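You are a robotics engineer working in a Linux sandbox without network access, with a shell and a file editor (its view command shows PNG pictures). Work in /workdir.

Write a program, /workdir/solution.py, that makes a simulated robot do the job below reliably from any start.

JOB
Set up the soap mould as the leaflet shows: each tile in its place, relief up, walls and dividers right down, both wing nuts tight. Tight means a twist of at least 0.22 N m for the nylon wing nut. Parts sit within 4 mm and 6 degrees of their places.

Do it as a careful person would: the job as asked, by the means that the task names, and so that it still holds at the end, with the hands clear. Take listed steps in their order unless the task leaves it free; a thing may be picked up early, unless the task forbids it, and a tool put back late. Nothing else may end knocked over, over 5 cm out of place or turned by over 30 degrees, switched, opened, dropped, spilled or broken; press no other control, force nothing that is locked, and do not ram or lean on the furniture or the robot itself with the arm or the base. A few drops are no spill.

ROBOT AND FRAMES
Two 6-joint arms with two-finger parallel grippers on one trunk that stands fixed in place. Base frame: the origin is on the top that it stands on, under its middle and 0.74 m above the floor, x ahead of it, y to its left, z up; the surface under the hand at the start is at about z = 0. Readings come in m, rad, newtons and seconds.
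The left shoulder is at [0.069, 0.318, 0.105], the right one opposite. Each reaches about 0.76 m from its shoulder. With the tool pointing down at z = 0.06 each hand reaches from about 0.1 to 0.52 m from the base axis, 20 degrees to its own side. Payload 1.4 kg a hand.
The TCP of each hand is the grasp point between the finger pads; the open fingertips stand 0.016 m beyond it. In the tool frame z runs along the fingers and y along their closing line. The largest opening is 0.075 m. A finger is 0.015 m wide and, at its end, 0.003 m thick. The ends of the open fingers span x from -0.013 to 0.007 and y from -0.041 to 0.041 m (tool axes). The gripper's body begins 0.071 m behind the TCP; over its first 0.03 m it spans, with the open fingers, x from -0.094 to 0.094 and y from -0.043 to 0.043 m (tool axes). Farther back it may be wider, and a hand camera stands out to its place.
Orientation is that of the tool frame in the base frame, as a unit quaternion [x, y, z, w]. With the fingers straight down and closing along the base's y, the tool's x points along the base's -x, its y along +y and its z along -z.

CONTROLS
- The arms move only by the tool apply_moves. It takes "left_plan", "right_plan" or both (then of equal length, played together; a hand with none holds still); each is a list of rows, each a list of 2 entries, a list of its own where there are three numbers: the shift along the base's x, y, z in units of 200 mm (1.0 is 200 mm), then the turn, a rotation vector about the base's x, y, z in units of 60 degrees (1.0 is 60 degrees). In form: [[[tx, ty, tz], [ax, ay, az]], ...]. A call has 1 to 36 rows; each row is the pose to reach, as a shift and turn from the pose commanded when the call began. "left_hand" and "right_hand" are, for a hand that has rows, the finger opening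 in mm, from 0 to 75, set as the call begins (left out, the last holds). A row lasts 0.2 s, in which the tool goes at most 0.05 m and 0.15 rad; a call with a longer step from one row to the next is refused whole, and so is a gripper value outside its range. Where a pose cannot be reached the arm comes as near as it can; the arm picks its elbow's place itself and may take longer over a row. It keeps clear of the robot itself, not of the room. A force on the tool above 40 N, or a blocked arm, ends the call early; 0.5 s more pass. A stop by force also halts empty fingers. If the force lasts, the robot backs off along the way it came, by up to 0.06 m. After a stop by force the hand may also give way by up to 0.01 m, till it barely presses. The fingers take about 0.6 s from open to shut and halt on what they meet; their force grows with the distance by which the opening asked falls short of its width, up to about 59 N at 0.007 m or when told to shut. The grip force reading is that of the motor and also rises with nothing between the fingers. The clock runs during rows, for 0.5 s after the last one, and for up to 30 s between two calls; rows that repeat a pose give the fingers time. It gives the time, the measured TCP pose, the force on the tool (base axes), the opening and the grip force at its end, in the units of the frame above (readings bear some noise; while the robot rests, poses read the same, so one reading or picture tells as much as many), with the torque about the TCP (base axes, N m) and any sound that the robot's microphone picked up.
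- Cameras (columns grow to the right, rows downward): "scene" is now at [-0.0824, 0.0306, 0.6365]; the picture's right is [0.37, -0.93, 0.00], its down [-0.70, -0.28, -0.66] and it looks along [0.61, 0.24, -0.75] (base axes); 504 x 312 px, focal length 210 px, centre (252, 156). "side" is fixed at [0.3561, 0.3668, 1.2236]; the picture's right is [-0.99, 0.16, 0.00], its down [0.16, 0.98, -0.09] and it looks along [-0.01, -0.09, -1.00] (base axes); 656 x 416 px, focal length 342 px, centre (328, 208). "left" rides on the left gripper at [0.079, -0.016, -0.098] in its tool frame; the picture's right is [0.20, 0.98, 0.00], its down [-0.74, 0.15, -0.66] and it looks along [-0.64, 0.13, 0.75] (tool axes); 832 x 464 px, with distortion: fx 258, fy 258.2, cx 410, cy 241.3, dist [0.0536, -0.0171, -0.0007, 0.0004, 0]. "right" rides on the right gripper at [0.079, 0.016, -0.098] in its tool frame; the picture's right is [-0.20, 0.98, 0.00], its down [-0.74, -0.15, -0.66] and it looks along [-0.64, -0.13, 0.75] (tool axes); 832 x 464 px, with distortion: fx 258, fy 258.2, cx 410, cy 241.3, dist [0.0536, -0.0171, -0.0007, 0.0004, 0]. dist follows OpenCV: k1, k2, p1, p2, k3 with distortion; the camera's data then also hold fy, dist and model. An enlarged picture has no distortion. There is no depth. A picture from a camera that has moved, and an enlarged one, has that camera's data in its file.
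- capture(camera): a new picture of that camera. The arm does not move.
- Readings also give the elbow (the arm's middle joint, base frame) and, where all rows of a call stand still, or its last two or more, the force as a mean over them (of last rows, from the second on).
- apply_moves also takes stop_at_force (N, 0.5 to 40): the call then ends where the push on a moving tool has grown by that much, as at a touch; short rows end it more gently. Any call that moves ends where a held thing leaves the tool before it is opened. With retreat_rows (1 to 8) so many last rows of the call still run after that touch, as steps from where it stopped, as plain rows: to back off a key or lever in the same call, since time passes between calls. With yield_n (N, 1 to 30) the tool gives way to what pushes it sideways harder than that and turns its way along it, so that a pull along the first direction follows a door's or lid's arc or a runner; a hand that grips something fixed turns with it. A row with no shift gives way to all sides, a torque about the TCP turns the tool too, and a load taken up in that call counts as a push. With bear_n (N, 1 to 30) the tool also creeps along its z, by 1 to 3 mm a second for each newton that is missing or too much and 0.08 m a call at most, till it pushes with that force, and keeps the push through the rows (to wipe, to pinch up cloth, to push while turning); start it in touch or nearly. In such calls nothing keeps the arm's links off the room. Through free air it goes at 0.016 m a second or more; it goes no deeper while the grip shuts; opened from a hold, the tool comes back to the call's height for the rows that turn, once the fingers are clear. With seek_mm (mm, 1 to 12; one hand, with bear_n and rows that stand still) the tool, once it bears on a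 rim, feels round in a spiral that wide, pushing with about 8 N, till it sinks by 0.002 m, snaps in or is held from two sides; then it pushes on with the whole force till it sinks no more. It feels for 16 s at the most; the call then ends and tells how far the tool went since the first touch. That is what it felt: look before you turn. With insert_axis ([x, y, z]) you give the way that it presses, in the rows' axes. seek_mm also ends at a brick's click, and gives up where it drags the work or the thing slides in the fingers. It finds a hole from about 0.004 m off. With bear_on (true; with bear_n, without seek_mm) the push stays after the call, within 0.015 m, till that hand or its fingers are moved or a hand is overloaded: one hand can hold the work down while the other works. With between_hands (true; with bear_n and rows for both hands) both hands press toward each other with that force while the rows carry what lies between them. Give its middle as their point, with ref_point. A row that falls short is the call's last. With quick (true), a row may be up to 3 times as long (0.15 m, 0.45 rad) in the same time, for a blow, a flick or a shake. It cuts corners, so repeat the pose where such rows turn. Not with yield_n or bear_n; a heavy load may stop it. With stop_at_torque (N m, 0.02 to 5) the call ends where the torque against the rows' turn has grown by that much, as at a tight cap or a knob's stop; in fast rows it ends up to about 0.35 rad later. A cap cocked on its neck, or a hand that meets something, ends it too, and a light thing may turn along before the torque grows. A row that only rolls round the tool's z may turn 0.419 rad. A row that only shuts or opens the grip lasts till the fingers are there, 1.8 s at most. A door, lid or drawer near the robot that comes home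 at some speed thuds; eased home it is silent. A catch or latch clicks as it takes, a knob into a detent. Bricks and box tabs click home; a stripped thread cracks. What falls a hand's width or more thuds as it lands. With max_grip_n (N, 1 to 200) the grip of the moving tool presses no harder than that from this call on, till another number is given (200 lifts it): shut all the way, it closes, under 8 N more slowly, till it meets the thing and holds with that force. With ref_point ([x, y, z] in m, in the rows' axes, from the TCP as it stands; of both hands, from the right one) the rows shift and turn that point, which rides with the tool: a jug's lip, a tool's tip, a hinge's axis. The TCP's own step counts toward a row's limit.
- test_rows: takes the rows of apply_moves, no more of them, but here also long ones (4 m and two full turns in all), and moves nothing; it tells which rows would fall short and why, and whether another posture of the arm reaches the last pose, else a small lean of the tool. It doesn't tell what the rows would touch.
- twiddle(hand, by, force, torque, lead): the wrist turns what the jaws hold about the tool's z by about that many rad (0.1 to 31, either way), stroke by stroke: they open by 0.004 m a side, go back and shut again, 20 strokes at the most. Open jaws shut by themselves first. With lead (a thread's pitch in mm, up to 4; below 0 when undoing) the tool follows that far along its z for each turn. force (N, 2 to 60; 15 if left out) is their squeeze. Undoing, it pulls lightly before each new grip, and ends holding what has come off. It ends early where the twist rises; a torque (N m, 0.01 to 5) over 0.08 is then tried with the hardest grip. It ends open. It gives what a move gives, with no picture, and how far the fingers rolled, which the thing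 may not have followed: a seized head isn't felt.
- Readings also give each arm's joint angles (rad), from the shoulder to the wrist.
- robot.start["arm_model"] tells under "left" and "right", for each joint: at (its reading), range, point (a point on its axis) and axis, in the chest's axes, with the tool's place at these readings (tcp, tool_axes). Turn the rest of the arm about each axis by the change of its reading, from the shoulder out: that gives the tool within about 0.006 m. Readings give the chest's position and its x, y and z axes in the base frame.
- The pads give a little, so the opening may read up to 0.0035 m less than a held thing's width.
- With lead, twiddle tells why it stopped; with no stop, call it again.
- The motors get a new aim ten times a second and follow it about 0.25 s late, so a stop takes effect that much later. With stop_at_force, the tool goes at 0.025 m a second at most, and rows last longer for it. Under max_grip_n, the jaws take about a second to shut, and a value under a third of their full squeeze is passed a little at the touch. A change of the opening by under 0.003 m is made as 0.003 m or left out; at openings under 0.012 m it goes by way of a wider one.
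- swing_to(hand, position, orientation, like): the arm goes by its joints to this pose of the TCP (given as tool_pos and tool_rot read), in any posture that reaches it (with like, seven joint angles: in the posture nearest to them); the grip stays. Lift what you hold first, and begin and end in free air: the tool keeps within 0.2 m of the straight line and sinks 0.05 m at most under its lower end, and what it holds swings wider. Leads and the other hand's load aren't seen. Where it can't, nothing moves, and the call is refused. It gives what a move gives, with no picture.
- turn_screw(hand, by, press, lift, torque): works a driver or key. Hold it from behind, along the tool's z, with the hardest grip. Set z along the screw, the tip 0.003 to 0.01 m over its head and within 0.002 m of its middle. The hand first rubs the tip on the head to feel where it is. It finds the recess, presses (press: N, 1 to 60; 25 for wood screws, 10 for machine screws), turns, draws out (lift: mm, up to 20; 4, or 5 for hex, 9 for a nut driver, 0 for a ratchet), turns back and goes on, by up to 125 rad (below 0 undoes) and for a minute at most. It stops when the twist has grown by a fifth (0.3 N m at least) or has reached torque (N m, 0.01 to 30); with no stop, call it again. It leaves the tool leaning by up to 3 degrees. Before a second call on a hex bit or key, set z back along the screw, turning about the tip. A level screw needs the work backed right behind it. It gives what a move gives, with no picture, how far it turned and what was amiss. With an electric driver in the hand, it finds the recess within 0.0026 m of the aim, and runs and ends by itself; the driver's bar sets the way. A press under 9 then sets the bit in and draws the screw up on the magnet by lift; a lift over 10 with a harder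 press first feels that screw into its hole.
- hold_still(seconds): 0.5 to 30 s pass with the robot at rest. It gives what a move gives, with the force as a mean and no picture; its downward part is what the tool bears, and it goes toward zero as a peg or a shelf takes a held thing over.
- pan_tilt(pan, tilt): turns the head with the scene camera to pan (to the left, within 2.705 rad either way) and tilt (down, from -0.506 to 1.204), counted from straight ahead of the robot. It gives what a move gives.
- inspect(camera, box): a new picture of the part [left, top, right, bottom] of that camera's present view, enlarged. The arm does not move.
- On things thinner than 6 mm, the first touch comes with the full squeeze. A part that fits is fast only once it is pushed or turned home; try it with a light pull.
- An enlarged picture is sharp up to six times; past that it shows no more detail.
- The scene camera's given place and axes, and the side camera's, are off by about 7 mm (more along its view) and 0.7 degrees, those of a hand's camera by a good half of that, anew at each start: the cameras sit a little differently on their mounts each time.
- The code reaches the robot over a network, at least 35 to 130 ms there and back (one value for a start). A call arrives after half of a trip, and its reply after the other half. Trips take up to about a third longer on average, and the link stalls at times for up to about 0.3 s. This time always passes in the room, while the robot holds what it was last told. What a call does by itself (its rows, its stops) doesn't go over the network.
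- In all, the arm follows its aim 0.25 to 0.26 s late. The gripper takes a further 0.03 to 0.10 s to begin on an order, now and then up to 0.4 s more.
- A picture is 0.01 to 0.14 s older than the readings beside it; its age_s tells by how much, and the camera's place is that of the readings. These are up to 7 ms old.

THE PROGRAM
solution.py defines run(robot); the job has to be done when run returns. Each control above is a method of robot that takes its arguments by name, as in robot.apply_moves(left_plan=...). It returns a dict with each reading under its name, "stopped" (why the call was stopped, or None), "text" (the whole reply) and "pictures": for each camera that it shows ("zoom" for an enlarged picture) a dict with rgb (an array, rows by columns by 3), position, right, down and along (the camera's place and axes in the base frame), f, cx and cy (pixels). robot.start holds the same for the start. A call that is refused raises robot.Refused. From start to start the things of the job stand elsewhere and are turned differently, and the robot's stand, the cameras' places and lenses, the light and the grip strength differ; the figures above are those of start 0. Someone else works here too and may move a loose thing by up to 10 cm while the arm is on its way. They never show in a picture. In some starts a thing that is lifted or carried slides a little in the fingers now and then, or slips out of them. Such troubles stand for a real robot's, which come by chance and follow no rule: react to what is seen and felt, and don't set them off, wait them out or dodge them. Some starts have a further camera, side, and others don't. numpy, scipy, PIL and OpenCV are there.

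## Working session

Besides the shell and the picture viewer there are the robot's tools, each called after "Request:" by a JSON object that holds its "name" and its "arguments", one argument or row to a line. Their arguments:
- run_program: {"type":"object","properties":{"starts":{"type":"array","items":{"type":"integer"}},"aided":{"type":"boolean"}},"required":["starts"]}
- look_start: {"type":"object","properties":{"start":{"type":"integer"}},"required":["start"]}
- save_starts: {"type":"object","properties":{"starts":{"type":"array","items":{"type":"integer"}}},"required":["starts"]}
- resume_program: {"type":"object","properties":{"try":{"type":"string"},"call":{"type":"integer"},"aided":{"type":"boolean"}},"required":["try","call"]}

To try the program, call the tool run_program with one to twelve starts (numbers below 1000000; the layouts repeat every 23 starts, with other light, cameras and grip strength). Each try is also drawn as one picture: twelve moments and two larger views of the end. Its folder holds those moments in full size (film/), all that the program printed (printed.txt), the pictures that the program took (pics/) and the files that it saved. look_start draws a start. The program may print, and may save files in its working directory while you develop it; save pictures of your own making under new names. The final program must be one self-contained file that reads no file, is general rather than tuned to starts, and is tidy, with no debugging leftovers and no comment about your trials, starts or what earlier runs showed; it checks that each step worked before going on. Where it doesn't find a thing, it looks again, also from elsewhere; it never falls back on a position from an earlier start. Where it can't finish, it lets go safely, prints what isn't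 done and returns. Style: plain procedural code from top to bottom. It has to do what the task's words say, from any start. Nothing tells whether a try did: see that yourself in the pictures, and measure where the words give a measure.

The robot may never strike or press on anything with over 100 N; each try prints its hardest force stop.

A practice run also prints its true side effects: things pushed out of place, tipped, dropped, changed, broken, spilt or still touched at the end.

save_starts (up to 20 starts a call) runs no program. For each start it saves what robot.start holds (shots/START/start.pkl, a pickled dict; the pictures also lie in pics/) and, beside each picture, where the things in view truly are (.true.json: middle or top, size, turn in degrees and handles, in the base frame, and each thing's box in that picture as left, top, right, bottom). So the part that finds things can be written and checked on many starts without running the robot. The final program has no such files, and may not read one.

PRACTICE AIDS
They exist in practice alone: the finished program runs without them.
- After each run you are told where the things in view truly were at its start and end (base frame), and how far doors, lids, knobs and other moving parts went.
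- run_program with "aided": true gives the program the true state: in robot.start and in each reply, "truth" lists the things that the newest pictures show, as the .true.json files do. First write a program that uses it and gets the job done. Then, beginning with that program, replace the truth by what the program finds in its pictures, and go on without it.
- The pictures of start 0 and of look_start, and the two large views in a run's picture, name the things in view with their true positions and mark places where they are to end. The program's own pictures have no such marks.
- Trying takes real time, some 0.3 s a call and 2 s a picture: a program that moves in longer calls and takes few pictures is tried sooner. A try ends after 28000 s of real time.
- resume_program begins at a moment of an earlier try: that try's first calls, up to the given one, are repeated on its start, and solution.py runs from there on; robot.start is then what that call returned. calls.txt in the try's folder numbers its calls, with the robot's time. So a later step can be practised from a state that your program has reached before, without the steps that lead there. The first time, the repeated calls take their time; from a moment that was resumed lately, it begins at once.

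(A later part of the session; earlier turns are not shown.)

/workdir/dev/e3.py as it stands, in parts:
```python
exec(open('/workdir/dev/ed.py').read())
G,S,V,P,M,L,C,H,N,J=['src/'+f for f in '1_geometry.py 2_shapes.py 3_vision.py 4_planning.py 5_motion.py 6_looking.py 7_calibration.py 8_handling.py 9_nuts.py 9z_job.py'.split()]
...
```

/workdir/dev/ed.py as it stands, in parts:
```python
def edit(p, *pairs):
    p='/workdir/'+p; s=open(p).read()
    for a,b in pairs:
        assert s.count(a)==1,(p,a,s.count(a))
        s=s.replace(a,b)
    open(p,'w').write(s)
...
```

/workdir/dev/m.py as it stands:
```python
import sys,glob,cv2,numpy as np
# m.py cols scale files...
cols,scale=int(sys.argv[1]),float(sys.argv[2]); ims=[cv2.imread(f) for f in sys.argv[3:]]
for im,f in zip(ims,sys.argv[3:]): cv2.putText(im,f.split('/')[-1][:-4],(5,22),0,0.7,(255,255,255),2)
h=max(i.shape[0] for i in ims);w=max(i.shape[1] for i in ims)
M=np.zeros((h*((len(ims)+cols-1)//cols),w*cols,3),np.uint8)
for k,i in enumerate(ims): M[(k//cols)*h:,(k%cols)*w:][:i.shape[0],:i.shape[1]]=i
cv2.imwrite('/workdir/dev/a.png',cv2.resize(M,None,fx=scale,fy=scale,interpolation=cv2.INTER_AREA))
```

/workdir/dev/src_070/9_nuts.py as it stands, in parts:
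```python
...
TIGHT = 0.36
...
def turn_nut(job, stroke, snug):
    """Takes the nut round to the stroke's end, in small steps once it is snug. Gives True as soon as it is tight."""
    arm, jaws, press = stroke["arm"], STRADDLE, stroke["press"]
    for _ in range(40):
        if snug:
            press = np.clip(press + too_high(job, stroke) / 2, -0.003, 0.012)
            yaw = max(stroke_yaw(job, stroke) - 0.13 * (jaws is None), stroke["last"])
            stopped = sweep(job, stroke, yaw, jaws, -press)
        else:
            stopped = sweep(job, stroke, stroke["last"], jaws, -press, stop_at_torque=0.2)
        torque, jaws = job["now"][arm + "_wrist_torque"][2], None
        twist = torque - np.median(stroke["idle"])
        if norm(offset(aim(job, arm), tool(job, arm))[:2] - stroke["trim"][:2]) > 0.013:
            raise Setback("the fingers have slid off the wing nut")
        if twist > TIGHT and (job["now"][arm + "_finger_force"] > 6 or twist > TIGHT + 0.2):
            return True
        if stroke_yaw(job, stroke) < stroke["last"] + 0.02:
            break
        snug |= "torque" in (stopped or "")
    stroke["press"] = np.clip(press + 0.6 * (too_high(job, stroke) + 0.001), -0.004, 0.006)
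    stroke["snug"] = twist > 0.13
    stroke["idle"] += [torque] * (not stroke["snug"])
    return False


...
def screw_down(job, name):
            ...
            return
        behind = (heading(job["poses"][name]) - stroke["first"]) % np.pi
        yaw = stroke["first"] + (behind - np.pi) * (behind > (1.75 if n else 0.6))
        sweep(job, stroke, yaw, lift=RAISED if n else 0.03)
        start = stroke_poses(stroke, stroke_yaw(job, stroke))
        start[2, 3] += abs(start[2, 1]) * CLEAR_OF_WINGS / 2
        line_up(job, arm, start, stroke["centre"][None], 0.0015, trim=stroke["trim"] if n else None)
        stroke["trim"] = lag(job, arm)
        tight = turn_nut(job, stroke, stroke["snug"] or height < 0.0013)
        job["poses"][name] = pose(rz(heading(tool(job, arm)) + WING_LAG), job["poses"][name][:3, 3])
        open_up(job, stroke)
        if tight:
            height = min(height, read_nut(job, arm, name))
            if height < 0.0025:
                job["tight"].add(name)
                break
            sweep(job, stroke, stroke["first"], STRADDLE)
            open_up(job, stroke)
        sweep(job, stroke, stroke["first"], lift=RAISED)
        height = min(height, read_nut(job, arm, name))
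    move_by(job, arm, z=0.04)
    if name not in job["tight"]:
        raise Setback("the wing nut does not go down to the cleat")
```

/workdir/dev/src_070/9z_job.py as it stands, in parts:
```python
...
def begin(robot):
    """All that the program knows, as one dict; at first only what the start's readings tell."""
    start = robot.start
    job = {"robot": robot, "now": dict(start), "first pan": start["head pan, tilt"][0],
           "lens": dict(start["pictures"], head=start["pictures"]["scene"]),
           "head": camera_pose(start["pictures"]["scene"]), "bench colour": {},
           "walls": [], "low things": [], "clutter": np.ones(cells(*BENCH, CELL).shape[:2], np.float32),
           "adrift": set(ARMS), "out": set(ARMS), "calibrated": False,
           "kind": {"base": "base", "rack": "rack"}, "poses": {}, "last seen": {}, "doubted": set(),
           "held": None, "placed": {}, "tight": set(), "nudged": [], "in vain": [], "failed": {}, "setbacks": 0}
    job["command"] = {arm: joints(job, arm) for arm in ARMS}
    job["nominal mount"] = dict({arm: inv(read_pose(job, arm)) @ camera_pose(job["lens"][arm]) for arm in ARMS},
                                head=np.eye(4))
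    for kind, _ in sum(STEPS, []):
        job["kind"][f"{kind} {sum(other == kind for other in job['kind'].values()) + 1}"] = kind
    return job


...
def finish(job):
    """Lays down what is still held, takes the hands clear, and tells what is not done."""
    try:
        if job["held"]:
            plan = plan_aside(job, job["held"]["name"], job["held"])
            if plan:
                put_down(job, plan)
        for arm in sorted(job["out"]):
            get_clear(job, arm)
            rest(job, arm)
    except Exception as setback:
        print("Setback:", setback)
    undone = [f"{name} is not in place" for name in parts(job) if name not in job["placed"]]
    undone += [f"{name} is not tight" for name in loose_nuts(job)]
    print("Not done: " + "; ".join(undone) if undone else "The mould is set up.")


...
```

View /workdir/dev/a.png

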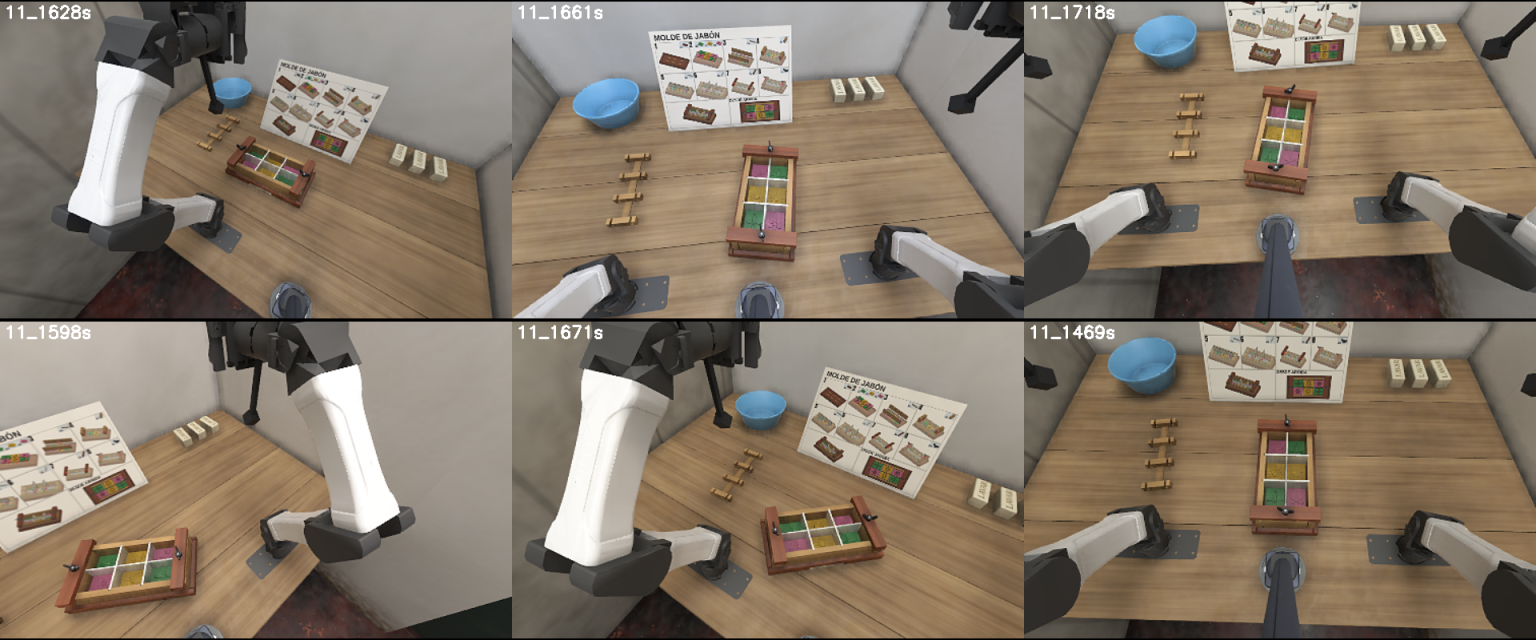

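```bash
cd /workdir && sed -n 1,200p dev/trace.py | grep -n -i -A12 "turn_nut\|def play\|def traced" | head -90; grep -n "turn_nut" runs/071_start165/trace.txt | tail -5 | cut -c1-200; tail -45 runs/071_start165/trace.txt | cut -c1-190
```

```text
52:def traced(name, after=None, show=False):
53-    f = globals()[name]
54-    def g(*a, **k):
55-        t = time.time()
56-        if show: LASTFIT.clear()
57-        try:
58-            out = f(*a, **k)
59-        except Setback as e:
60-            if show: show_fit(name)
61-            log(name, 'SETBACK', e); raise
62-        if show: show_fit(name)
63-        try:
64-            if after: log(name, after(out, *a, **k))
--
89:traced('turn_nut', lambda o, job, st, *a: f"{o} {job['now'][st['arm'] + '_wrist_torque'][2]:.2f} idle {np.median(st['idle']):.2f} left {stroke_yaw(job, st) - st['last']:.2f} of {st['first'] - st['last']:.2f} grip {job['now'][st['arm'] + '_finger_force']} {opening(job, st['arm']) * 1e3:.1f} off {(apply(tool(job, st['arm']), [-0.002, -0.001, 0.016]) - st['centre']) * 1e3} {forces(job, st['arm'])}")
90-traced('find_group', lambda o, j, v, n, *a: f'{n[0]} {o}', True)
91-def rel(k, T, goal): return mmdeg(offset(min([inv(goal) @ T @ a for a in alike(k)], key=lambda A: apart(k, A, np.eye(4))), np.eye(4)))
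92-traced('misfit', lambda o, k, T, goal: f"{k} {np.array(o) * 1e3} {rel(k, T, goal)}")
93-def save_state(job):
94-    st = {k: v for k, v in job.items() if k != 'robot'}
95-    st['now'] = {k: v for k, v in st['now'].items() if k != 'pictures'}
96-    seats = [s for step in STEPS for _, s in step]
97-    st['placed'] = {n: [i for i, s in enumerate(seats) if s is t][0] for n, t in job['placed'].items()}
98-    st['lens'] = {k: dict(v, rgb=np.zeros(v['rgb'].shape[:2] + (0,))) for k, v in job['lens'].items()}
99-    pickle.dump(st, open(f'state_{CALLS[0]:04d}.pkl', 'wb'))
100-def load_state(path, robot):
101-    job = pickle.load(open(path, 'rb')); job['robot'] = robot; job.setdefault('doubted', set()); job.setdefault('tight', set()); job.setdefault('in vain', []); job.setdefault('nudged', job.pop('squared', [])); job.setdefault('low things', [])
--
151:def play(job, arm, path, *a, **k):
152-    first = job['command'][arm]
153-    o = _play(job, arm, path, *a, **k)
154-    if o and ('limit at 40' in o or 'blocked' in o or 'reach' in o):
155-        log('   was at', (first * 100).round(), 'now', (joints(job, arm) * 100).round(), forces(job, arm))
156-        pickle.dump((first, path, job['now']['text']), open(f'rows_{CALLS[0]:04d}.pkl', 'wb')); save_state(job)
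157-        if 'QUIT_AT_STOP' in globals(): raise SystemExit
158-    return o
159-JOB = {}; _begin = begin
160-def begin(robot):
161-    JOB['job'] = _begin(robot); return JOB['job']
162-_run = run
163-T0 = time.time()
573:871 turn_nut False -0.01 idle 0.06 left 0.01 of 3.49 grip 1.3 18.8 off [-0.3 -1. -0.9] F[0 1 0] lag[0 0 0]
579:878 turn_nut False 0.04 idle 0.05 left 0.01 of 3.49 grip 2.1 19.1 off [-0.6 -1.4 2.2] F[-1 0 2] lag[0 0 0]
585:886 turn_nut False 0.03 idle 0.04 left 0.00 of 3.49 grip 2.8 19.1 off [-0.2 -1. 3.7] F[2 -2 3] lag[1 1 -4]
590:893 turn_nut False 0.06 idle 0.05 left 0.00 of 3.49 grip 2.4 19.4 off [0.3 -0.8 3.1] F[1 -1 3] lag[0 1 -3]
595:900 turn_nut True 0.84 idle 0.05 left 0.00 of 3.49 grip 22.4 22.0 off [-0.4 -3.9 3.6] F[0 -2 5] lag[1 4 -6]
848 line_up [0.5 1.3 0.1 -0.1 0. 0.2] F[3 -2 0] lag[0 0 4]
849 STOPPED apply_moves stopped in row 31 (left hand): the held thing left the tool; the commanded pose is now the measured one
850 turn_nut False 0.09 idle 0.06 left 0.00 of 3.49 grip 2.1 19.1 off [2. -0.5 0.9] F[0 1 2] lag[-2 0 -3]
852 set_jaws left 62.0 -> 62.1 0.2 at [402.9 0.8 114.1] F[-1 0 0] lag[0 -2 4]
854 fit read_nut x3 nut 1 0.74/115 [0.3 -0.1 0. -1.2 -0.4 -0.7]
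854 read_nut 4.3 yaw 58 cleats [0.1, -0.1] rel 9
856 line_up [-0.2 -0.6 -0.6 0.4 -0.1 -0.4] F[2 -1 1] lag[0 1 5]
857 turn_nut False 0.07 idle 0.06 left 0.00 of 3.49 grip 2.7 18.8 off [1.7 -0.5 1.4] F[4 -2 3] lag[-2 1 -3]
859 set_jaws left 62.0 -> 61.8 0.1 at [402.7 0.4 113.6] F[1 -1 -1] lag[0 -1 5]
861 fit read_nut x3 nut 1 0.67/115 [0.2 -0.1 0.1 -1. -0.3 -0.1]
861 read_nut 3.9 yaw 56 cleats [0.1, -0.1] rel 7
863 line_up [-0.4 -0.6 0.8 -0.4 -0.1 -0.1] F[0 1 0] lag[0 1 4]
864 turn_nut False 0.03 idle 0.06 left 0.00 of 3.49 grip 1.0 19.1 off [0.2 -1. 0.8] F[1 -1 2] lag[0 2 -3]
866 set_jaws left 62.0 -> 62.1 0.1 at [400.9 1.5 111.4] F[-1 1 -1] lag[3 -1 6]
868 fit read_nut x3 nut 1 0.61/114 [0.2 -0.1 -0.2 -1. -0.6 0.1]
868 read_nut 3.4 yaw 55 cleats [0.1, -0.2] rel 6
870 line_up [0.1 0.3 -1.4 0.5 0.1 0. ] F[2 -2 0] lag[0 1 5]
871 STOPPED apply_moves stopped in row 32 (left hand): the held thing left the tool; the commanded pose is now the measured one
871 turn_nut False -0.01 idle 0.06 left 0.01 of 3.49 grip 1.3 18.8 off [-0.3 -1. -0.9] F[0 1 0] lag[0 0 0]
873 set_jaws left 62.0 -> 61.8 0.0 at [401.6 0.1 114.7] F[0 0 -1] lag[2 0 4]
875 fit read_nut x3 nut 1 0.63/138 [0.2 -0.2 -0.2 -1.6 -1.6 -0.9]
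875 read_nut 3.1 yaw 53 cleats [0.1, -0.1] rel 3
877 line_up [-0.9 1.1 1.1 -0.2 0. 0.1] F[2 -2 1] lag[1 0 4]
878 STOPPED apply_moves stopped in row 32 (left hand): the held thing left the tool; the commanded pose is now the measured one
878 turn_nut False 0.04 idle 0.05 left 0.01 of 3.49 grip 2.1 19.1 off [-0.6 -1.4 2.2] F[-1 0 2] lag[0 0 0]
880 set_jaws left 62.0 -> 62.1 0.0 at [402.3 -0.7 115.5] F[-1 2 -1] lag[2 0 2]
882 fit read_nut x4 nut 1 0.61/119 [0.2 -0.1 -0.4 -0.8 -0.9 -0.7]
882 read_nut 2.5 yaw 56 cleats [0.1, -0.2] rel 7
884 line_up [0.6 -0.5 -1. -0.1 -0.3 0.2] F[2 -2 0] lag[0 0 5]
885 STOPPED apply_moves stopped in row 31 (left hand): the held thing left the tool; the commanded pose is now the measured one
886 turn_nut False 0.03 idle 0.04 left 0.00 of 3.49 grip 2.8 19.1 off [-0.2 -1. 3.7] F[2 -2 3] lag[1 1 -4]
888 set_jaws left 62.0 -> 62.1 0.1 at [401.3 -0.5 116.2] F[-1 1 0] lag[2 0 3]
890 fit read_nut x3 nut 1 0.66/112 [0.2 -0.1 -0.2 -1.1 -0.3 -0.2]
890 read_nut 1.9 yaw 60 cleats [0.1, -0.1] rel 11
892 line_up [-0.2 0.1 -0.2 0.2 0.4 -0.5] F[2 -1 1] lag[1 0 6]
893 turn_nut False 0.06 idle 0.05 left 0.00 of 3.49 grip 2.4 19.4 off [0.3 -0.8 3.1] F[1 -1 3] lag[0 1 -3]
895 set_jaws left 62.0 -> 62.3 0.2 at [401.3 -0.2 111.8] F[-1 1 -1] lag[2 0 7]
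897 fit read_nut x3 nut 1 0.64/114 [0.2 -0.1 -0.7 -1. -0.5 0. ]
897 read_nut 1.4 yaw 60 cleats [0.1, -0.1] rel 11
899 line_up [0.4 -0.4 1.9 -0.2 -0.5 0.2] F[2 -2 1] lag[0 1 4]
900 turn_nut True 0.84 idle 0.05 left 0.00 of 3.49 grip 22.4 22.0 off [-0.4 -3.9 3.6] F[0 -2 5] lag[1 4 -6]
902 set_jaws left 62.0 -> 61.8 0.0 at [401.6 0.2 112.6] F[-1 1 -2] lag[2 0 5]
903 fit read_nut x3 nut 1 0.77/120 [-0.2 -0.1 -2.7 1.5 0.4 -1. ]
903 read_nut -0.8 yaw 80 cleats [0.1, -0.2] rel 49
906 end real=1284
```

```bash
cd /workdir && grep -h "turn_nut True" runs/0[5-7]*/trace.txt | awk '{print $4-$6}' | sort -n | awk '{a[NR]=$1} END{print NR, a[1],a[2],a[3], a[int(NR/2)], a[NR-5],a[NR-4],a[NR-3],a[NR-2],a[NR-1],a[NR]}'; grep -H "turn_nut True" runs/0[5-7]*/trace.txt | awk '$4>0.68' | cut -c1-170; grep -il "crack" runs/*/trace.txt runs/*/printed.txt; grep -n -i "sound\|heard" dev/trace.py; grep -h -i "sound" runs/0[6-7]*/trace.txt | cut -d' ' -f2- | sort | uniq -c | sort -rn | head; sed -n 1,50p dev/trace.py | cut -c1-220
```

```text
129 0.36 0.36 0.37 0.41 0.73 0.79 0.88 0.93 0.93 0.93
runs/052_start103/trace.txt:971 turn_nut True 1.01 idle 0.08 left 0.00 of 3.49 grip 34.2 23.1 off [-1.3 -4.4 -0.2] F[0 -4 3] lag[1 4 0]
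runs/052_start108/trace.txt:922 turn_nut True 1.00 idle 0.07 left -0.00 of 3.49 grip 31.2 22.8 off [1.2 -4.5 -3.7] F[2 -4 3] lag[-1 6 -1]
runs/053_start109/trace.txt:737 turn_nut True 0.98 idle 0.05 left -0.00 of 3.49 grip 25.3 22.8 off [1.4 -3. -4.8] F[1 -2 4] lag[-2 4 1]
runs/055_start118/trace.txt:865 turn_nut True 0.96 idle 0.08 left -0.00 of 3.49 grip 22.8 21.7 off [0.3 -1.6 6.5] F[3 -2 3] lag[-1 0 -2]
runs/064_start134/trace.txt:926 turn_nut True 0.72 idle 0.06 left 0.00 of 3.49 grip 28.6 22.5 off [2.8 -4. 0.6] F[2 -3 2] lag[-3 5 0]
runs/071_start159/trace.txt:874 turn_nut True 0.79 idle 0.06 left -0.00 of 3.49 grip 28.0 23.1 off [1.9 -2.9 -2.3] F[2 -2 0] lag[-3 4 1]
runs/071_start165/trace.txt:900 turn_nut True 0.84 idle 0.05 left 0.00 of 3.49 grip 22.4 22.0 off [-0.4 -3.9 3.6] F[0 -2 5] lag[1 4 -6]
18:                    if l.split(':')[0] not in s.start and 'mean force' not in l and 'joints allow' not in l and 'stopped in row' not in l and SEEN.setdefault(key, 0) < (50 if re.search('sound|heard|click|thud|crack', l) else 2):

# ================= dev only
import re, pickle, time, json, os, traceback
np.set_printoptions(precision=1, suppress=True, linewidth=220)
LOG = open('trace.txt', 'w', buffering=1)
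CALLS = [0]; SEEN = {}
class Proxy:
    def __init__(s, r): s.r = r; s.start = r.start; s.Refused = r.Refused
    def __getattr__(s, n):
        f = getattr(s.r, n)
        def g(*a, **k):
            CALLS[0] += 1
            out = f(*a, **k)
            if out.get('stopped'): log('   STOPPED', n, out['stopped'])
            if n not in ('inspect', 'capture'):
                for l in out.get('text', '').split('\n'):
                    key = re.sub(r'[-0-9.]+', '#', l)
                    if l.split(':')[0] not in s.start and 'mean force' not in l and 'joints allow' not in l and 'stopped in row' not in l and SEEN.setdefault(key, 0) < (50 if re.search('sound|heard|click|thud|crack', l) 
                        SEEN[key] += 1; log('   TEXT', n, l)
            return out
        return g
def log(*a): print(re.sub(r'\[ ', '[', re.sub(r'(?<![0-9])-0\.(?![0-9])', '0.', re.sub(' +', ' ', ' '.join(map(str, (CALLS[0],) + a))))), file=LOG)
def mmdeg(d): return np.r_[d[:3] * 1e3, np.degrees(d[3:])]
def draw(view, scene, poses, wanted, spacing=3.0):
    im = np.clip(view['rgb'], 0, 255).astype(np.uint8).copy()
    e = visible_edges(view, scene, poses, set(wanted), spacing)
    if len(e['uv']):
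        e['at'], e['quality'] = edge_candidates(view, e, 3)
        gap, w, _ = edge_residuals(view, e, poses, [], 2.5)
        for p, g, ww in zip(e['uv'], gap, w):
            im[int(round(p[1])), int(round(p[0]))] = (0, 255, 255) if ww > 0.1 and abs(g) < 1.3 else (255, 0, 0)
    return im
DEPTH = [0]; LASTFIT = {}
_fit = fit
def fit(views, scene, poses, priors, wanted, *a, **k):
    r = _fit(views, scene, poses, priors, wanted, *a, **k)
    LASTFIT.update(views=views, scene=scene, r=r, wanted=wanted, priors=priors, n=LASTFIT.get('n', 0) + 1)
    return r
def show_fit(tag):
    if 'r' not in LASTFIT: return
    f = LASTFIT; r = f['r']
    ims = [draw(v, f['scene'], r['poses'], f['wanted']) for v in f['views']]
    h = max(i.shape[0] for i in ims)
    cv2.imwrite(f'fit_{CALLS[0]:04d}_{tag}.jpg', np.hstack([np.pad(i, ((0, h - i.shape[0]), (0, 0), (0, 0))) for i in ims])[..., ::-1], [1, 92])
    out = []
    for p in f['priors']:
        P = r['poses'][p['parent']] if p['parent'] else np.eye(4)
        d = mmdeg(offset(inv(P) @ r['poses'][p['body']], p['nominal']))
        if p is f['priors'][-1] or p is f['priors'][0] or np.abs(d).max() > 2:
            out.append(f"{p['body'].split(' at ')[0]} {r['share'].get(p['body'], total_share(r, f['wanted'])):.2f}/{r['count'].get(p['body'], sum(r['count'].values()))} {d}")
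```

```bash
cd /workdir && grep -h "STOPPED" runs/0[5-7]*/trace.txt | grep -i torque | cut -d' ' -f2- | sed 's/[0-9.]\+/#/g' | sort | uniq -c; python - <<'E'
import glob,re
rows=[]
for f in sorted(glob.glob('runs/0[5-7]*/trace.txt')):
    L=open(f).read().split('\n'); hs=[]; prev=None; last_call=0
    for i,l in enumerate(L):
        p=l.split()
        if len(p)>2 and p[1]=='read_nut' and p[2]!='SETBACK': hs.append(float(p[2]))
        if len(p)>2 and p[1]=='line_up': last_call=int(p[0])
        if len(p)>2 and p[1]=='turn_nut' and p[2]=='True':
            rows.append((min(hs[-4:]),float(p[3])-float(p[5]),int(p[0])-last_call,any('torque' in x for x in L[i-3:i]))); hs=[]
rows.sort(reverse=True)
for r in rows[:34]: print('%.1f %.2f %d %s'%r, end=' | ')
import numpy as np
print(); print(np.percentile([r[0] for r in rows],[0,10,50,90,100]))
E
```

```text
      3 STOPPED apply_moves stopped in row # (left hand): the torque grew by the amount asked; the commanded pose is now the measured one
      2 STOPPED apply_moves stopped in row # (right hand): the torque grew by the amount asked; the commanded pose is now the measured one
1.9 0.93 1 False | 1.9 0.57 1 False | 1.8 0.93 1 False | 1.8 0.93 1 False | 1.7 0.73 1 False | 1.5 0.66 1 False | 1.4 0.79 1 False | 1.4 0.61 1 False | 1.3 0.41 23 False | 1.3 0.37 21 False | 1.2 0.41 20 False | 1.2 0.39 8 False | 1.1 0.44 7 False | 1.1 0.41 23 False | 1.1 0.41 9 False | 1.1 0.40 6 False | 1.1 0.38 11 False | 1.0 0.50 24 False | 1.0 0.49 22 False | 1.0 0.40 22 False | 1.0 0.39 24 False | 0.9 0.45 27 False | 0.9 0.40 17 False | 0.9 0.38 21 False | 0.9 0.37 7 False | 0.8 0.50 6 False | 0.8 0.49 22 False | 0.8 0.43 23 False | 0.8 0.41 28 False | 0.8 0.40 7 False | 0.8 0.37 27 False | 0.7 0.46 23 False | 0.7 0.43 11 False | 0.7 0.41 23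 False | 
[-0.7  -0.02  0.4   1.1   1.9 ]
```

```bash
cd /workdir && cp -r src dev/src_072 && python - <<'E'
exec(open('/workdir/dev/ed.py').read())
edit('src/9_nuts.py',
 ('in small steps once it is snug. Gives True as soon as it is tight."""','in small steps once it is snug. Gives the twist if it gets tight."""'),
 ('''twist > TIGHT + 0.2):
            return True''','''twist > TIGHT + 0.2):
            return twist'''),
 ('''    stroke["idle"] += [torque] * (not stroke["snug"])
    return False''','''    stroke["idle"] += [torque] * (not stroke["snug"])
    return None'''),
 ('tight = turn_nut(job, stroke, stroke["snug"] or height < 0.0013)','twist = turn_nut(job, stroke, stroke["snug"] or height < 0.002)'),
 ('        if tight:\n','        if twist:\n'),
 ('job["tight"].add(name)','job["tight"][name] = twist'))
edit('src/9z_job.py',
 ('"tight": set()','"tight": {}'),
 ('''    undone = [f"{name} is not in place"''','''    for name, twist in job["tight"].items():
        print(f"{name} is tightened to {twist:.2f} N m")
    undone = [f"{name} is not in place"'''))
E
diff -r dev/src_072 src; grep -n '"tight"' src/*.py; awk 'length>120' src/*.py | wc -l; dev/build.sh final
```

```text
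diff -r dev/src_072/9_nuts.py src/9_nuts.py
103c103
<     """Takes the nut round to the stroke's end, in small steps once it is snug. Gives True as soon as it is tight."""
---
>     """Takes the nut round to the stroke's end, in small steps once it is snug. Gives the twist if it gets tight."""
117c117
<             return True
---
>             return twist
124c124
<     return False
---
>     return None
176c176
<         tight = turn_nut(job, stroke, stroke["snug"] or height < 0.0013)
---
>         twist = turn_nut(job, stroke, stroke["snug"] or height < 0.002)
179c179
<         if tight:
---
>         if twist:
182c182
<                 job["tight"].add(name)
---
>                 job["tight"][name] = twist
diff -r dev/src_072/9z_job.py src/9z_job.py
13c13
<            "held": None, "placed": {}, "tight": set(), "nudged": [], "in vain": [], "failed": {}, "setbacks": 0}
---
>            "held": None, "placed": {}, "tight": {}, "nudged": [], "in vain": [], "failed": {}, "setbacks": 0}
209a210,211
>     for name, twist in job["tight"].items():
>         print(f"{name} is tightened to {twist:.2f} N m")
src/9_nuts.py:182:                job["tight"][name] = twist
src/9_nuts.py:189:    if name not in job["tight"]:
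src/9z_job.py:13:           "held": None, "placed": {}, "tight": {}, "nudged": [], "in vain": [], "failed": {}, "setbacks": 0}
src/9z_job.py:71:    return [name for name in job["placed"] if job["kind"][name] == "nut" and name not in job["tight"]]
src/9z_job.py:194:        progress = len(job["placed"]) + len(job["tight"])
src/9z_job.py:210:    for name, twist in job["tight"].items():
0
2795 solution.py
```

Request:
{"name": "run_program", "arguments": {
  "starts": [4600,4601,4602,4603,4604,4607]
}}

```text
start 4600: the program ran to its end; ended at 1857 s after 1097 calls; force stops 0; side effects: none; picture: runs/073_start4600/film.png
truly, at the start (base frame, m): mould base middle [0.321, 0.231, 0.047], turned -87.0 degrees; flower tile middle [0.439, -0.014, 0.007], turned -93.0 degrees; sun tile middle [0.609, -0.058, 0.007], turned -65.0 degrees; leaf tile middle [0.464, -0.178, 0.007], turned -37.0 degrees; leaf tile middle [0.515, 0.02, 0.007], turned 0.0 degrees; sun tile middle [0.315, -0.1, 0.007], turned 68.0 degrees; flower tile middle [0.701, -0.074, 0.007], turned -86.0 degrees; long divider middle [0.358, 0.537, 0.03], turned 7.0 degrees; side wall middle [0.364, 0.433, 0.025], turned -3.0 degrees; end block middle [0.217, -0.037, 0.025], turned -50.0 degrees; short divider middle [0.283, 0.576, 0.03], turned 7.0 degrees; clamp cleat middle [0.222, 0.73, 0.012], turned 141.0 degrees; side wall middle [0.338, 0.481, 0.025], turned 1.0 degrees; end block middle [0.346, -0.297, 0.025], turned -26.0 degrees; short divider middle [0.422, 0.593, 0.03], turned 7.0 degrees; clamp cleat middle [0.444, 0.707, 0.012], turned 11.0 degrees
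truly, at the end (base frame, m): mould base middle [0.321, 0.231, 0.047], turned -88.0 degrees; flower tile middle [0.291, 0.303, 0.025], turned -88.0 degrees; sun tile middle [0.294, 0.23, 0.025], turned 93.0 degrees; leaf tile middle [0.297, 0.157, 0.025], turned 93.0 degrees; leaf tile middle [0.344, 0.305, 0.025], turned 93.0 degrees; sun tile middle [0.347, 0.232, 0.025], turned 93.0 degrees; flower tile middle [0.35, 0.159, 0.025], turned 92.0 degrees; long divider middle [0.321, 0.231, 0.043], turned 92.0 degrees; side wall middle [0.379, 0.233, 0.043], turned -88.0 degrees; end block middle [0.315, 0.354, 0.043], turned 92.0 degrees; short divider middle [0.322, 0.194, 0.043], turned 2.0 degrees; clamp cleat middle [0.315, 0.353, 0.07], turned 92.0 degrees; side wall middle [0.262, 0.228, 0.043], turned 92.0 degrees; end block middle [0.325, 0.108, 0.043], turned -87.0 degrees; short divider middle [0.32, 0.267, 0.043], turned 3.0 degrees; clamp cleat middle [0.326, 0.108, 0.07], turned -87.0 degrees
Setback: the fingers do not get around the cleat
Setback: the fingers do not get around the cleat
nut 1 is tightened to 0.41 N m
nut 2 is tightened to 0.39 N m
The mould is set up.

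start 4601: the program ran to its end; ended at 1511 s after 935 calls; force stops 0; side effects: none; picture: runs/073_start4601/film.png
truly, at the start (base frame, m): mould base middle [0.266, -0.021, 0.047], turned 166.0 degrees; flower tile middle [0.415, -0.18, 0.007], turned 0.0 degrees; sun tile middle [0.522, -0.286, 0.007], turned 20.0 degrees; leaf tile middle [0.416, -0.323, 0.007], turned 109.0 degrees; leaf tile middle [0.497, -0.169, 0.007], turned 0.0 degrees; sun tile middle [0.259, -0.216, 0.007], turned -121.0 degrees; flower tile middle [0.62, -0.212, 0.007], turned 4.0 degrees; long divider middle [0.281, 0.316, 0.03], turned 4.0 degrees; side wall middle [0.344, 0.208, 0.025], turned -177.0 degrees; end block middle [0.24, -0.327, 0.025], turned -163.0 degrees; short divider middle [0.208, 0.359, 0.03], turned 4.0 degrees; clamp cleat middle [0.215, 0.453, 0.012], turned -114.0 degrees; side wall middle [0.344, 0.261, 0.025], turned -1.0 degrees; end block middle [0.314, -0.414, 0.025], turned -10.0 degrees; short divider middle [0.348, 0.369, 0.03], turned 4.0 degrees; clamp cleat middle [0.469, 0.544, 0.012], turned -34.0 degrees
truly, at the end (base frame, m): mould base middle [0.266, -0.021, 0.047], turned 166.0 degrees; flower tile middle [0.188, -0.029, 0.025], turned -14.0 degrees; sun tile middle [0.272, 0.005, 0.025], turned -14.0 degrees; leaf tile middle [0.201, 0.022, 0.025], turned 166.0 degrees; leaf tile middle [0.33, -0.064, 0.025], turned -14.0 degrees; sun tile middle [0.259, -0.047, 0.025], turned 166.0 degrees; flower tile middle [0.343, -0.013, 0.025], turned -13.0 degrees; long divider middle [0.265, -0.022, 0.043], turned -14.0 degrees; side wall middle [0.251, -0.078, 0.043], turned 166.0 degrees; end block middle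 [0.385, -0.051, 0.043], turned -13.0 degrees; short divider middle [0.301, -0.031, 0.043], turned 76.0 degrees; clamp cleat middle [0.146, 0.009, 0.07], turned -14.0 degrees; side wall middle [0.28, 0.036, 0.043], turned -14.0 degrees; end block middle [0.146, 0.009, 0.043], turned 166.0 degrees; short divider middle [0.23, -0.013, 0.043], turned -104.0 degrees; clamp cleat middle [0.384, -0.051, 0.07], turned 166.0 degrees
nut 2 is tightened to 0.46 N m
nut 1 is tightened to 0.41 N m
The mould is set up.

start 4602: the program ran to its end; ended at 1746 s after 1040 calls; force stops 0; side effects: none; picture: runs/073_start4602/film.png
truly, at the start (base frame, m): mould base middle [0.234, -0.049, 0.047], turned 159.0 degrees; flower tile middle [0.346, -0.232, 0.007], turned 176.0 degrees; sun tile middle [0.51, -0.32, 0.007], turned 21.0 degrees; leaf tile middle [0.326, -0.542, 0.007], turned -146.0 degrees; leaf tile middle [0.476, -0.223, 0.007], turned -1.0 degrees; sun tile middle [0.244, -0.232, 0.007], turned 173.0 degrees; flower tile middle [0.41, -0.413, 0.007], turned -35.0 degrees; long divider middle [0.356, 0.271, 0.03], turned 0.0 degrees; side wall middle [0.376, 0.128, 0.025], turned -4.0 degrees; end block middle [0.18, -0.379, 0.025], turned -21.0 degrees; short divider middle [0.286, 0.319, 0.03], turned 0.0 degrees; clamp cleat middle [0.171, 0.406, 0.012], turned -59.0 degrees; side wall middle [0.365, 0.202, 0.025], turned -11.0 degrees; end block middle [0.53, -0.533, 0.025], turned 20.0 degrees; short divider middle [0.426, 0.319, 0.03], turned 0.0 degrees; clamp cleat middle [0.374, 0.416, 0.012], turned -82.0 degrees
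truly, at the end (base frame, m): mould base middle [0.234, -0.048, 0.047], turned 158.0 degrees; flower tile middle [0.156, -0.045, 0.025], turned 158.0 degrees; sun tile middle [0.243, -0.023, 0.025], turned -22.0 degrees; leaf tile middle [0.175, 0.004, 0.025], turned 158.0 degrees; leaf tile middle [0.291, -0.099, 0.025], turned -21.0 degrees; sun tile middle [0.224, -0.072, 0.025], turned -22.0 degrees; flower tile middle [0.311, -0.05, 0.025], turned 158.0 degrees; long divider middle [0.232, -0.048, 0.043], turned -22.0 degrees; side wall middle [0.212, -0.102, 0.043], turned 158.0 degrees; end block middle [0.119, -0.003, 0.043], turned 158.0 degrees; short divider middle [0.267, -0.062, 0.043], turned -112.0 degrees; clamp cleat middle [0.348, -0.093, 0.07], turned -22.0 degrees; side wall middle [0.255, 0.007, 0.043], turned -22.0 degrees; end block middle [0.347, -0.093, 0.043], turned -21.0 degrees; short divider middle [0.199, -0.034, 0.043], turned -112.0 degrees; clamp cleat middle [0.12, -0.002, 0.07], turned 158.0 degrees
Setback: the leaf is not where it was seen
nut 2 is tightened to 0.45 N m
nut 1 is tightened to 0.46 N m
The mould is set up.

start 4603: the program ran to its end; ended at 1823 s after 1062 calls; force stops 0; side effects: none; picture: runs/073_start4603/film.png
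truly, at the start (base frame, m): mould base middle [0.27, 0.163, 0.047], turned -2.0 degrees; flower tile middle [0.385, 0.013, 0.007], turned 0.0 degrees; sun tile middle [0.489, -0.07, 0.007], turned 13.0 degrees; leaf tile middle [0.332, -0.167, 0.007], turned 36.0 degrees; leaf tile middle [0.506, 0.082, 0.007], turned -15.0 degrees; sun tile middle [0.389, -0.069, 0.007], turned 62.0 degrees; flower tile middle [0.667, -0.067, 0.007], turned 150.0 degrees; long divider middle [0.368, 0.52, 0.03], turned 2.0 degrees; side wall middle [0.37, 0.38, 0.025], turned -3.0 degrees; end block middle [0.244, 0.009, 0.025], turned 165.0 degrees; short divider middle [0.297, 0.565, 0.03], turned 2.0 degrees; clamp cleat middle [0.297, 0.75, 0.012], turned -1.0 degrees; side wall middle [0.326, 0.464, 0.025], turned 6.0 degrees; end block middle [0.485, -0.313, 0.025], turned -98.0 degrees; short divider middle [0.436, 0.571, 0.03], turned 2.0 degrees; clamp cleat middle [0.439, 0.705, 0.012], turned -109.0 degrees
truly, at the end (base frame, m): mould base middle [0.271, 0.162, 0.047], turned -2.0 degrees; flower tile middle [0.197, 0.138, 0.025], turned -2.0 degrees; sun tile middle [0.27, 0.135, 0.025], turned -2.0 degrees; leaf tile middle [0.343, 0.133, 0.025], turned 178.0 degrees; leaf tile middle [0.198, 0.191, 0.025], turned -2.0 degrees; sun tile middle [0.272, 0.188, 0.025], turned -2.0 degrees; flower tile middle [0.345, 0.186, 0.025], turned 177.0 degrees; long divider middle [0.271, 0.161, 0.043], turned -2.0 degrees; side wall middle [0.269, 0.103, 0.043], turned 178.0 degrees; end block middle [0.394, 0.157, 0.043], turned -1.0 degrees; short divider middle [0.307, 0.16, 0.043], turned 88.0 degrees; clamp cleat middle [0.394, 0.157, 0.07], turned 178.0 degrees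; side wall middle [0.273, 0.22, 0.043], turned -2.0 degrees; end block middle [0.148, 0.166, 0.043], turned 178.0 degrees; short divider middle [0.234, 0.162, 0.043], turned -92.0 degrees; clamp cleat middle [0.149, 0.166, 0.07], turned -2.0 degrees
nut 2 is tightened to 0.50 N m
nut 1 is tightened to 0.44 N m
The mould is set up.

start 4604: the program ran to its end; ended at 1600 s after 1015 calls; force stops 0; side effects: none; picture: runs/073_start4604/film.png
truly, at the start (base frame, m): mould base middle [0.276, 0.0, 0.047], turned 4.0 degrees; flower tile middle [0.31, -0.186, 0.007], turned 13.0 degrees; sun tile middle [0.404, -0.158, 0.007], turned -19.0 degrees; leaf tile middle [0.294, -0.449, 0.007], turned -75.0 degrees; leaf tile middle [0.519, -0.187, 0.007], turned -6.0 degrees; sun tile middle [0.357, -0.28, 0.007], turned -144.0 degrees; flower tile middle [0.546, -0.349, 0.007], turned -21.0 degrees; long divider middle [0.392, 0.316, 0.03], turned -5.0 degrees; side wall middle [0.322, 0.212, 0.025], turned -11.0 degrees; end block middle [0.177, -0.184, 0.025], turned -130.0 degrees; short divider middle [0.326, 0.37, 0.03], turned -5.0 degrees; clamp cleat middle [0.248, 0.469, 0.012], turned 56.0 degrees; side wall middle [0.38, 0.27, 0.025], turned 0.0 degrees; end block middle [0.558, -0.462, 0.025], turned -87.0 degrees; short divider middle [0.466, 0.357, 0.03], turned -5.0 degrees; clamp cleat middle [0.459, 0.498, 0.012], turned 98.0 degrees
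truly, at the end (base frame, m): mould base middle [0.277, 0.001, 0.047], turned 4.0 degrees; flower tile middle [0.206, -0.031, 0.025], turned 4.0 degrees; sun tile middle [0.278, -0.026, 0.025], turned 4.0 degrees; leaf tile middle [0.202, 0.022, 0.025], turned 4.0 degrees; leaf tile middle [0.351, -0.021, 0.025], turned 4.0 degrees; sun tile middle [0.274, 0.027, 0.025], turned -176.0 degrees; flower tile middle [0.347, 0.032, 0.025], turned 4.0 degrees; long divider middle [0.276, 0.0, 0.043], turned 4.0 degrees; side wall middle [0.272, 0.059, 0.043], turned 4.0 degrees; end block middle [0.155, -0.008, 0.043], turned -176.0 degrees; short divider middle [0.24, -0.003, 0.043], turned -86.0 degrees; clamp cleat middle [0.154, -0.007, 0.07], turned 4.0 degrees; side wall middle [0.28, -0.058, 0.043], turned -176.0 degrees; end block middle [0.4, 0.009, 0.043], turned 4.0 degrees; short divider middle [0.312, 0.002, 0.043], turned -86.0 degrees; clamp cleat middle [0.399, 0.009, 0.07], turned 4.0 degrees
Setback: the block is not where it was seen
nut 2 is tightened to 0.41 N m
nut 1 is tightened to 0.40 N m
The mould is set up.

start 4607: the program ran to its end; ended at 1747 s after 1096 calls; force stops 0; side effects: none; picture: runs/073_start4607/film.png
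truly, at the start (base frame, m): mould base middle [0.225, -0.017, 0.047], turned 179.0 degrees; flower tile middle [0.405, -0.161, 0.007], turned -20.0 degrees; sun tile middle [0.637, -0.268, 0.007], turned 113.0 degrees; leaf tile middle [0.271, -0.242, 0.007], turned 112.0 degrees; leaf tile middle [0.506, -0.121, 0.007], turned 15.0 degrees; sun tile middle [0.498, -0.266, 0.007], turned -1.0 degrees; flower tile middle [0.474, -0.352, 0.007], turned 111.0 degrees; long divider middle [0.327, 0.328, 0.03], turned -8.0 degrees; side wall middle [0.313, 0.186, 0.025], turned 8.0 degrees; end block middle [0.229, -0.368, 0.025], turned -167.0 degrees; short divider middle [0.264, 0.385, 0.03], turned -8.0 degrees; clamp cleat middle [0.383, 0.471, 0.012], turned 80.0 degrees; side wall middle [0.426, 0.254, 0.025], turned 1.0 degrees; end block middle [0.164, -0.199, 0.025], turned 30.0 degrees; short divider middle [0.403, 0.366, 0.03], turned -8.0 degrees; clamp cleat middle [0.518, 0.45, 0.012], turned -175.0 degrees
truly, at the end (base frame, m): mould base middle [0.225, -0.018, 0.047], turned 179.0 degrees; flower tile middle [0.151, -0.043, 0.025], turned -1.0 degrees; sun tile middle [0.225, 0.008, 0.025], turned 179.0 degrees; leaf tile middle [0.152, 0.01, 0.025], turned 179.0 degrees; leaf tile middle [0.297, -0.046, 0.025], turned -1.0 degrees; sun tile middle [0.224, -0.045, 0.025], turned -1.0 degrees; flower tile middle [0.298, 0.007, 0.025], turned 179.0 degrees; long divider middle [0.225, -0.018, 0.043], turned -1.0 degrees; side wall middle [0.226, 0.041, 0.043], turned -1.0 degrees; end block middle [0.348, -0.019, 0.043], turned -1.0 degrees; short divider middle [0.261, -0.019, 0.043], turned -91.0 degrees; clamp cleat middle [0.101, -0.016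, 0.07], turned -1.0 degrees; side wall middle [0.224, -0.077, 0.043], turned 179.0 degrees; end block middle [0.102, -0.016, 0.043], turned 180.0 degrees; short divider middle [0.189, -0.018, 0.043], turned -91.0 degrees; clamp cleat middle [0.347, -0.02, 0.07], turned -1.0 degrees
Setback: the flower is not where it was seen
nut 2 is tightened to 0.48 N m
nut 1 is tightened to 0.40 N m
The mould is set up.
```

```bash
cd /workdir && cmp solution.py runs/073_start4600/solution.py && echo "solution.py = the one that ran"; grep -n "pan_tilt" runs/073_start4600/calls.txt | tr '\n' ';' | cut -c1-700; echo; grep -l "do not get around" runs/*/printed.txt | while read f; do echo $f $(grep "do not get around" $f | awk '{print $NF}' | tr '\n' ' '); done | tail -20; python dev/m.py 3 0.8 runs/073_*/film/11_*.png
```

```text
solution.py = the one that ran
5:5 11.0 s pan_tilt;10:10 13.4 s pan_tilt;16:16 18.9 s pan_tilt;23:23 29.1 s pan_tilt;85:85 207.0 s pan_tilt;229:229 453.1 s pan_tilt;234:234 455.3 s pan_tilt;571:571 892.0 s pan_tilt;576:576 894.2 s pan_tilt;598:598 936.4 s pan_tilt;603:603 938.6 s pan_tilt;893:893 1450.5 s pan_tilt;898:898 1452.8 s pan_tilt;

runs/020_start25/printed.txt {kind}") nut
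runs/044_start69/printed.txt nut nut
runs/045_start54/printed.txt nut nut
runs/045_start94/printed.txt nut
runs/045_start96/printed.txt divider nut nut
runs/053_start109/printed.txt cleat
runs/053_start112/printed.txt leaf
runs/054_start120/printed.txt flower flower
runs/056_start122/printed.txt sun
runs/064_start137/printed.txt flower flower
runs/068_start144/printed.txt cleat
runs/072_start4610/printed.txt cleat
runs/073_start4600/printed.txt cleat cleat
```

View /workdir/dev/a.png

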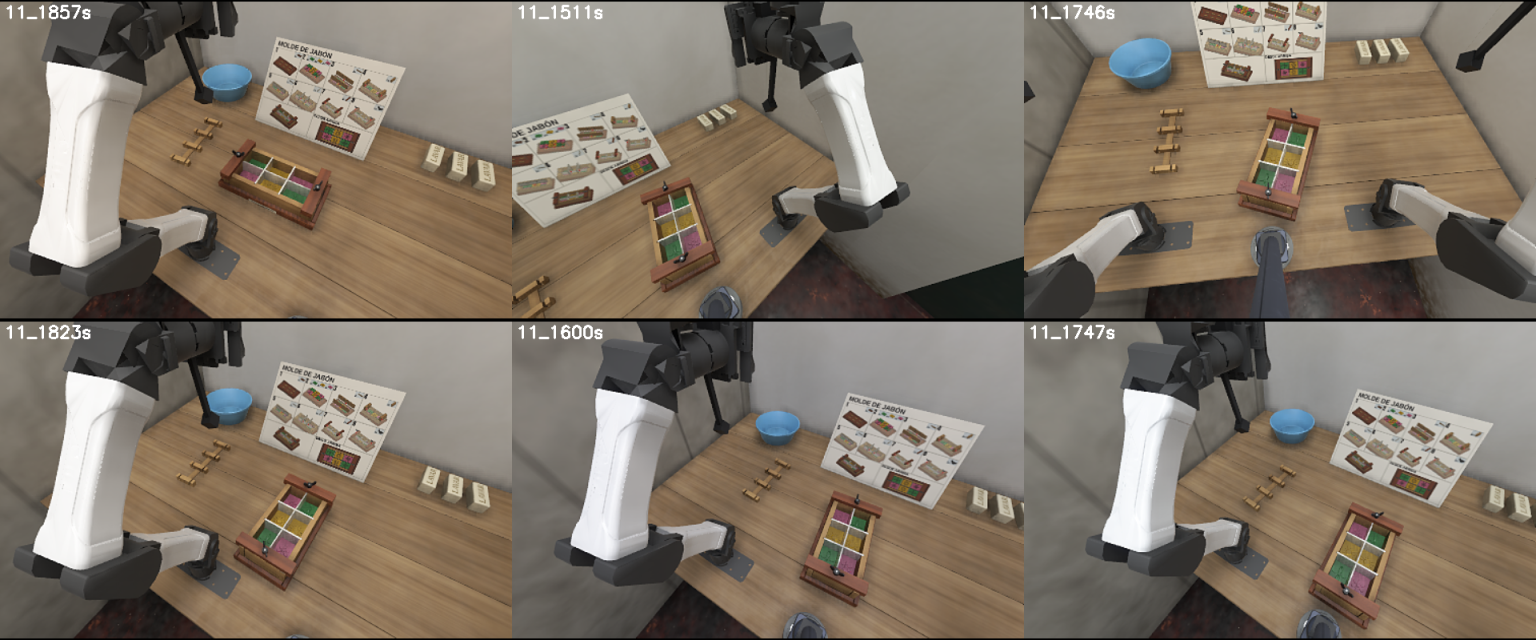

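```bash
cd /workdir && sed -n 552,625p runs/073_start4600/calls.txt | awk '{printf "%s:%s ", $1, substr($4,1,7)}'; echo; ls runs/073_start4600/pics | grep png | awk -F_ '$1>560 && $1<700' | tr '\n' ' '; echo; grep -B14 -A3 "do not get around" runs/068_start144/trace.txt | cut -c1-200 | head -30
```

```text
552:apply_m 553:inspect 554:inspect 555:apply_m 556:inspect 557:apply_m 558:apply_m 559:apply_m 560:apply_m 561:apply_m 562:apply_m 563:apply_m 564:apply_m 565:apply_m 566:apply_m 567:apply_m 568:apply_m 569:apply_m 570:apply_m 571:pan_til 572:inspect 573:inspect 574:inspect 575:inspect 576:pan_til 577:inspect 578:inspect 579:inspect 580:inspect 581:apply_m 582:inspect 583:apply_m 584:inspect 585:apply_m 586:inspect 587:apply_m 588:apply_m 589:apply_m 590:apply_m 591:apply_m 592:apply_m 593:apply_m 594:apply_m 595:apply_m 596:apply_m 597:apply_m 598:pan_til 599:inspect 600:inspect 601:inspect 602:inspect 603:pan_til 604:inspect 605:inspect 606:inspect 607:inspect 608:apply_m 609:inspect 610:apply_m 611:inspect 612:apply_m 613:inspect 614:apply_m 615:apply_m 616:apply_m 617:apply_m 618:apply_m 619:apply_m 620:apply_m 621:apply_m 622:apply_m 623:apply_m 624:inspect 625:inspect 
561_zoom.png 563_zoom.png 564_zoom.png 566_zoom.png 567_zoom.png 569_zoom.png 570_zoom.png 574_zoom.png 575_zoom.png 577_zoom.png 585_zoom.png 586_zoom.png 598_zoom.png 599_zoom.png 601_zoom.png 617_zoom.png 618_zoom.png 619_zoom.png 620_zoom.png 622_zoom.png 623_zoom.png 624_zoom.png 625_zoom.png 628_zoom.png 630_zoom.png 632_zoom.png 645_zoom.png 646_zoom.png 647_zoom.png 648_zoom.png 650_zoom.png 651_zoom.png 652_zoom.png 653_zoom.png 655_zoom.png 657_zoom.png 660_zoom.png 671_zoom.png 672_zoom.png 685_zoom.png 686_zoom.png 689_zoom.png 
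488 lower [-0.5 -0.3 1.8 -0.2 0.1 -0.1] z 87.9 F[-1 0 7] lag[1 0 -11]
488 misfit cleat [0.8 0.2] [-0.5 -0.5 -0.2 -0.2 0.1 -0.1]
490 set_jaws left 48.0 -> 48.4 0.0 at [131.9 -9.9 88.5] F[0 1 0] lag[0 0 0]
493 fit locate x2 left 0.70/2027 [-1.2 0. -0.4 0.1 0.1 -0.3] | cleat 2 0.60/273 [0.6 0.4 0.2 -0.4 0.3 0. ]
493 misfit cleat [1.1 0.6] [0.6 0.5 0. -0.3 0.2 0.1]
493 ==== next_move t=782 real=681 placed=14 615MB
493 plan_move cleat 1 left g49 seat cost 3.5 [373 -59 58]
496 fit sight x1 left 0.74/233 [0. 0. 0.9 -0.2 -0.1 0. ] | cleat 1 0.77/233 [-0.2 0.3 0. 0.1 0. 0.1]
499 line_up [-0.5 0.8 0. 0.2 0.2 -0.1] F[-1 -1 0] lag[-1 3 -7]
500 reach [2. 0.8 1.9 0.3 0. -0.1] F[-1 0 0] lag[-3 2 -9] q[-1.4 7.6 11.5 11. 21.1 12.4]
501 reach [-0.4 0.4 -2.2 0.3 0.4 -0.1] F[3 -2 1] lag[-3 1 -7] q[-1.4 7.6 11.7 10.9 21.1 12.4]
502 reach [-1.5 0.5 -4.2 -0.3 0.5 0.2] F[-2 -1 0] lag[-1 1 -3] q[-1.5 7.6 11.8 10.9 21. 12.4]
503 reach [-0.5 0. -5.6 -0.2 0.2 0.1] F[1 0 0] lag[-1 1 3] q[-1.5 7.6 11.8 10.8 21. 12.4]
504 reach [-1.7 0.6 -5.2 -0.3 0.5 0.1] F[0 0 -1] lag[1 0 8] q[-1.5 7.6 11.8 10.8 21. 12.4]
504 !!!! the fingers do not get around the cleat
504 ==== take_stock t=802 real=689 placed=14 615MB
517 fit find_group x1 head 0.88/2682 [0. 0. -0.6 0. 0.1 0. ] | cleat 2 0.97/347 [0. 0.1 -0.1 0. 0.2 -0.1]
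517 find_group base 0.878682331386676
```

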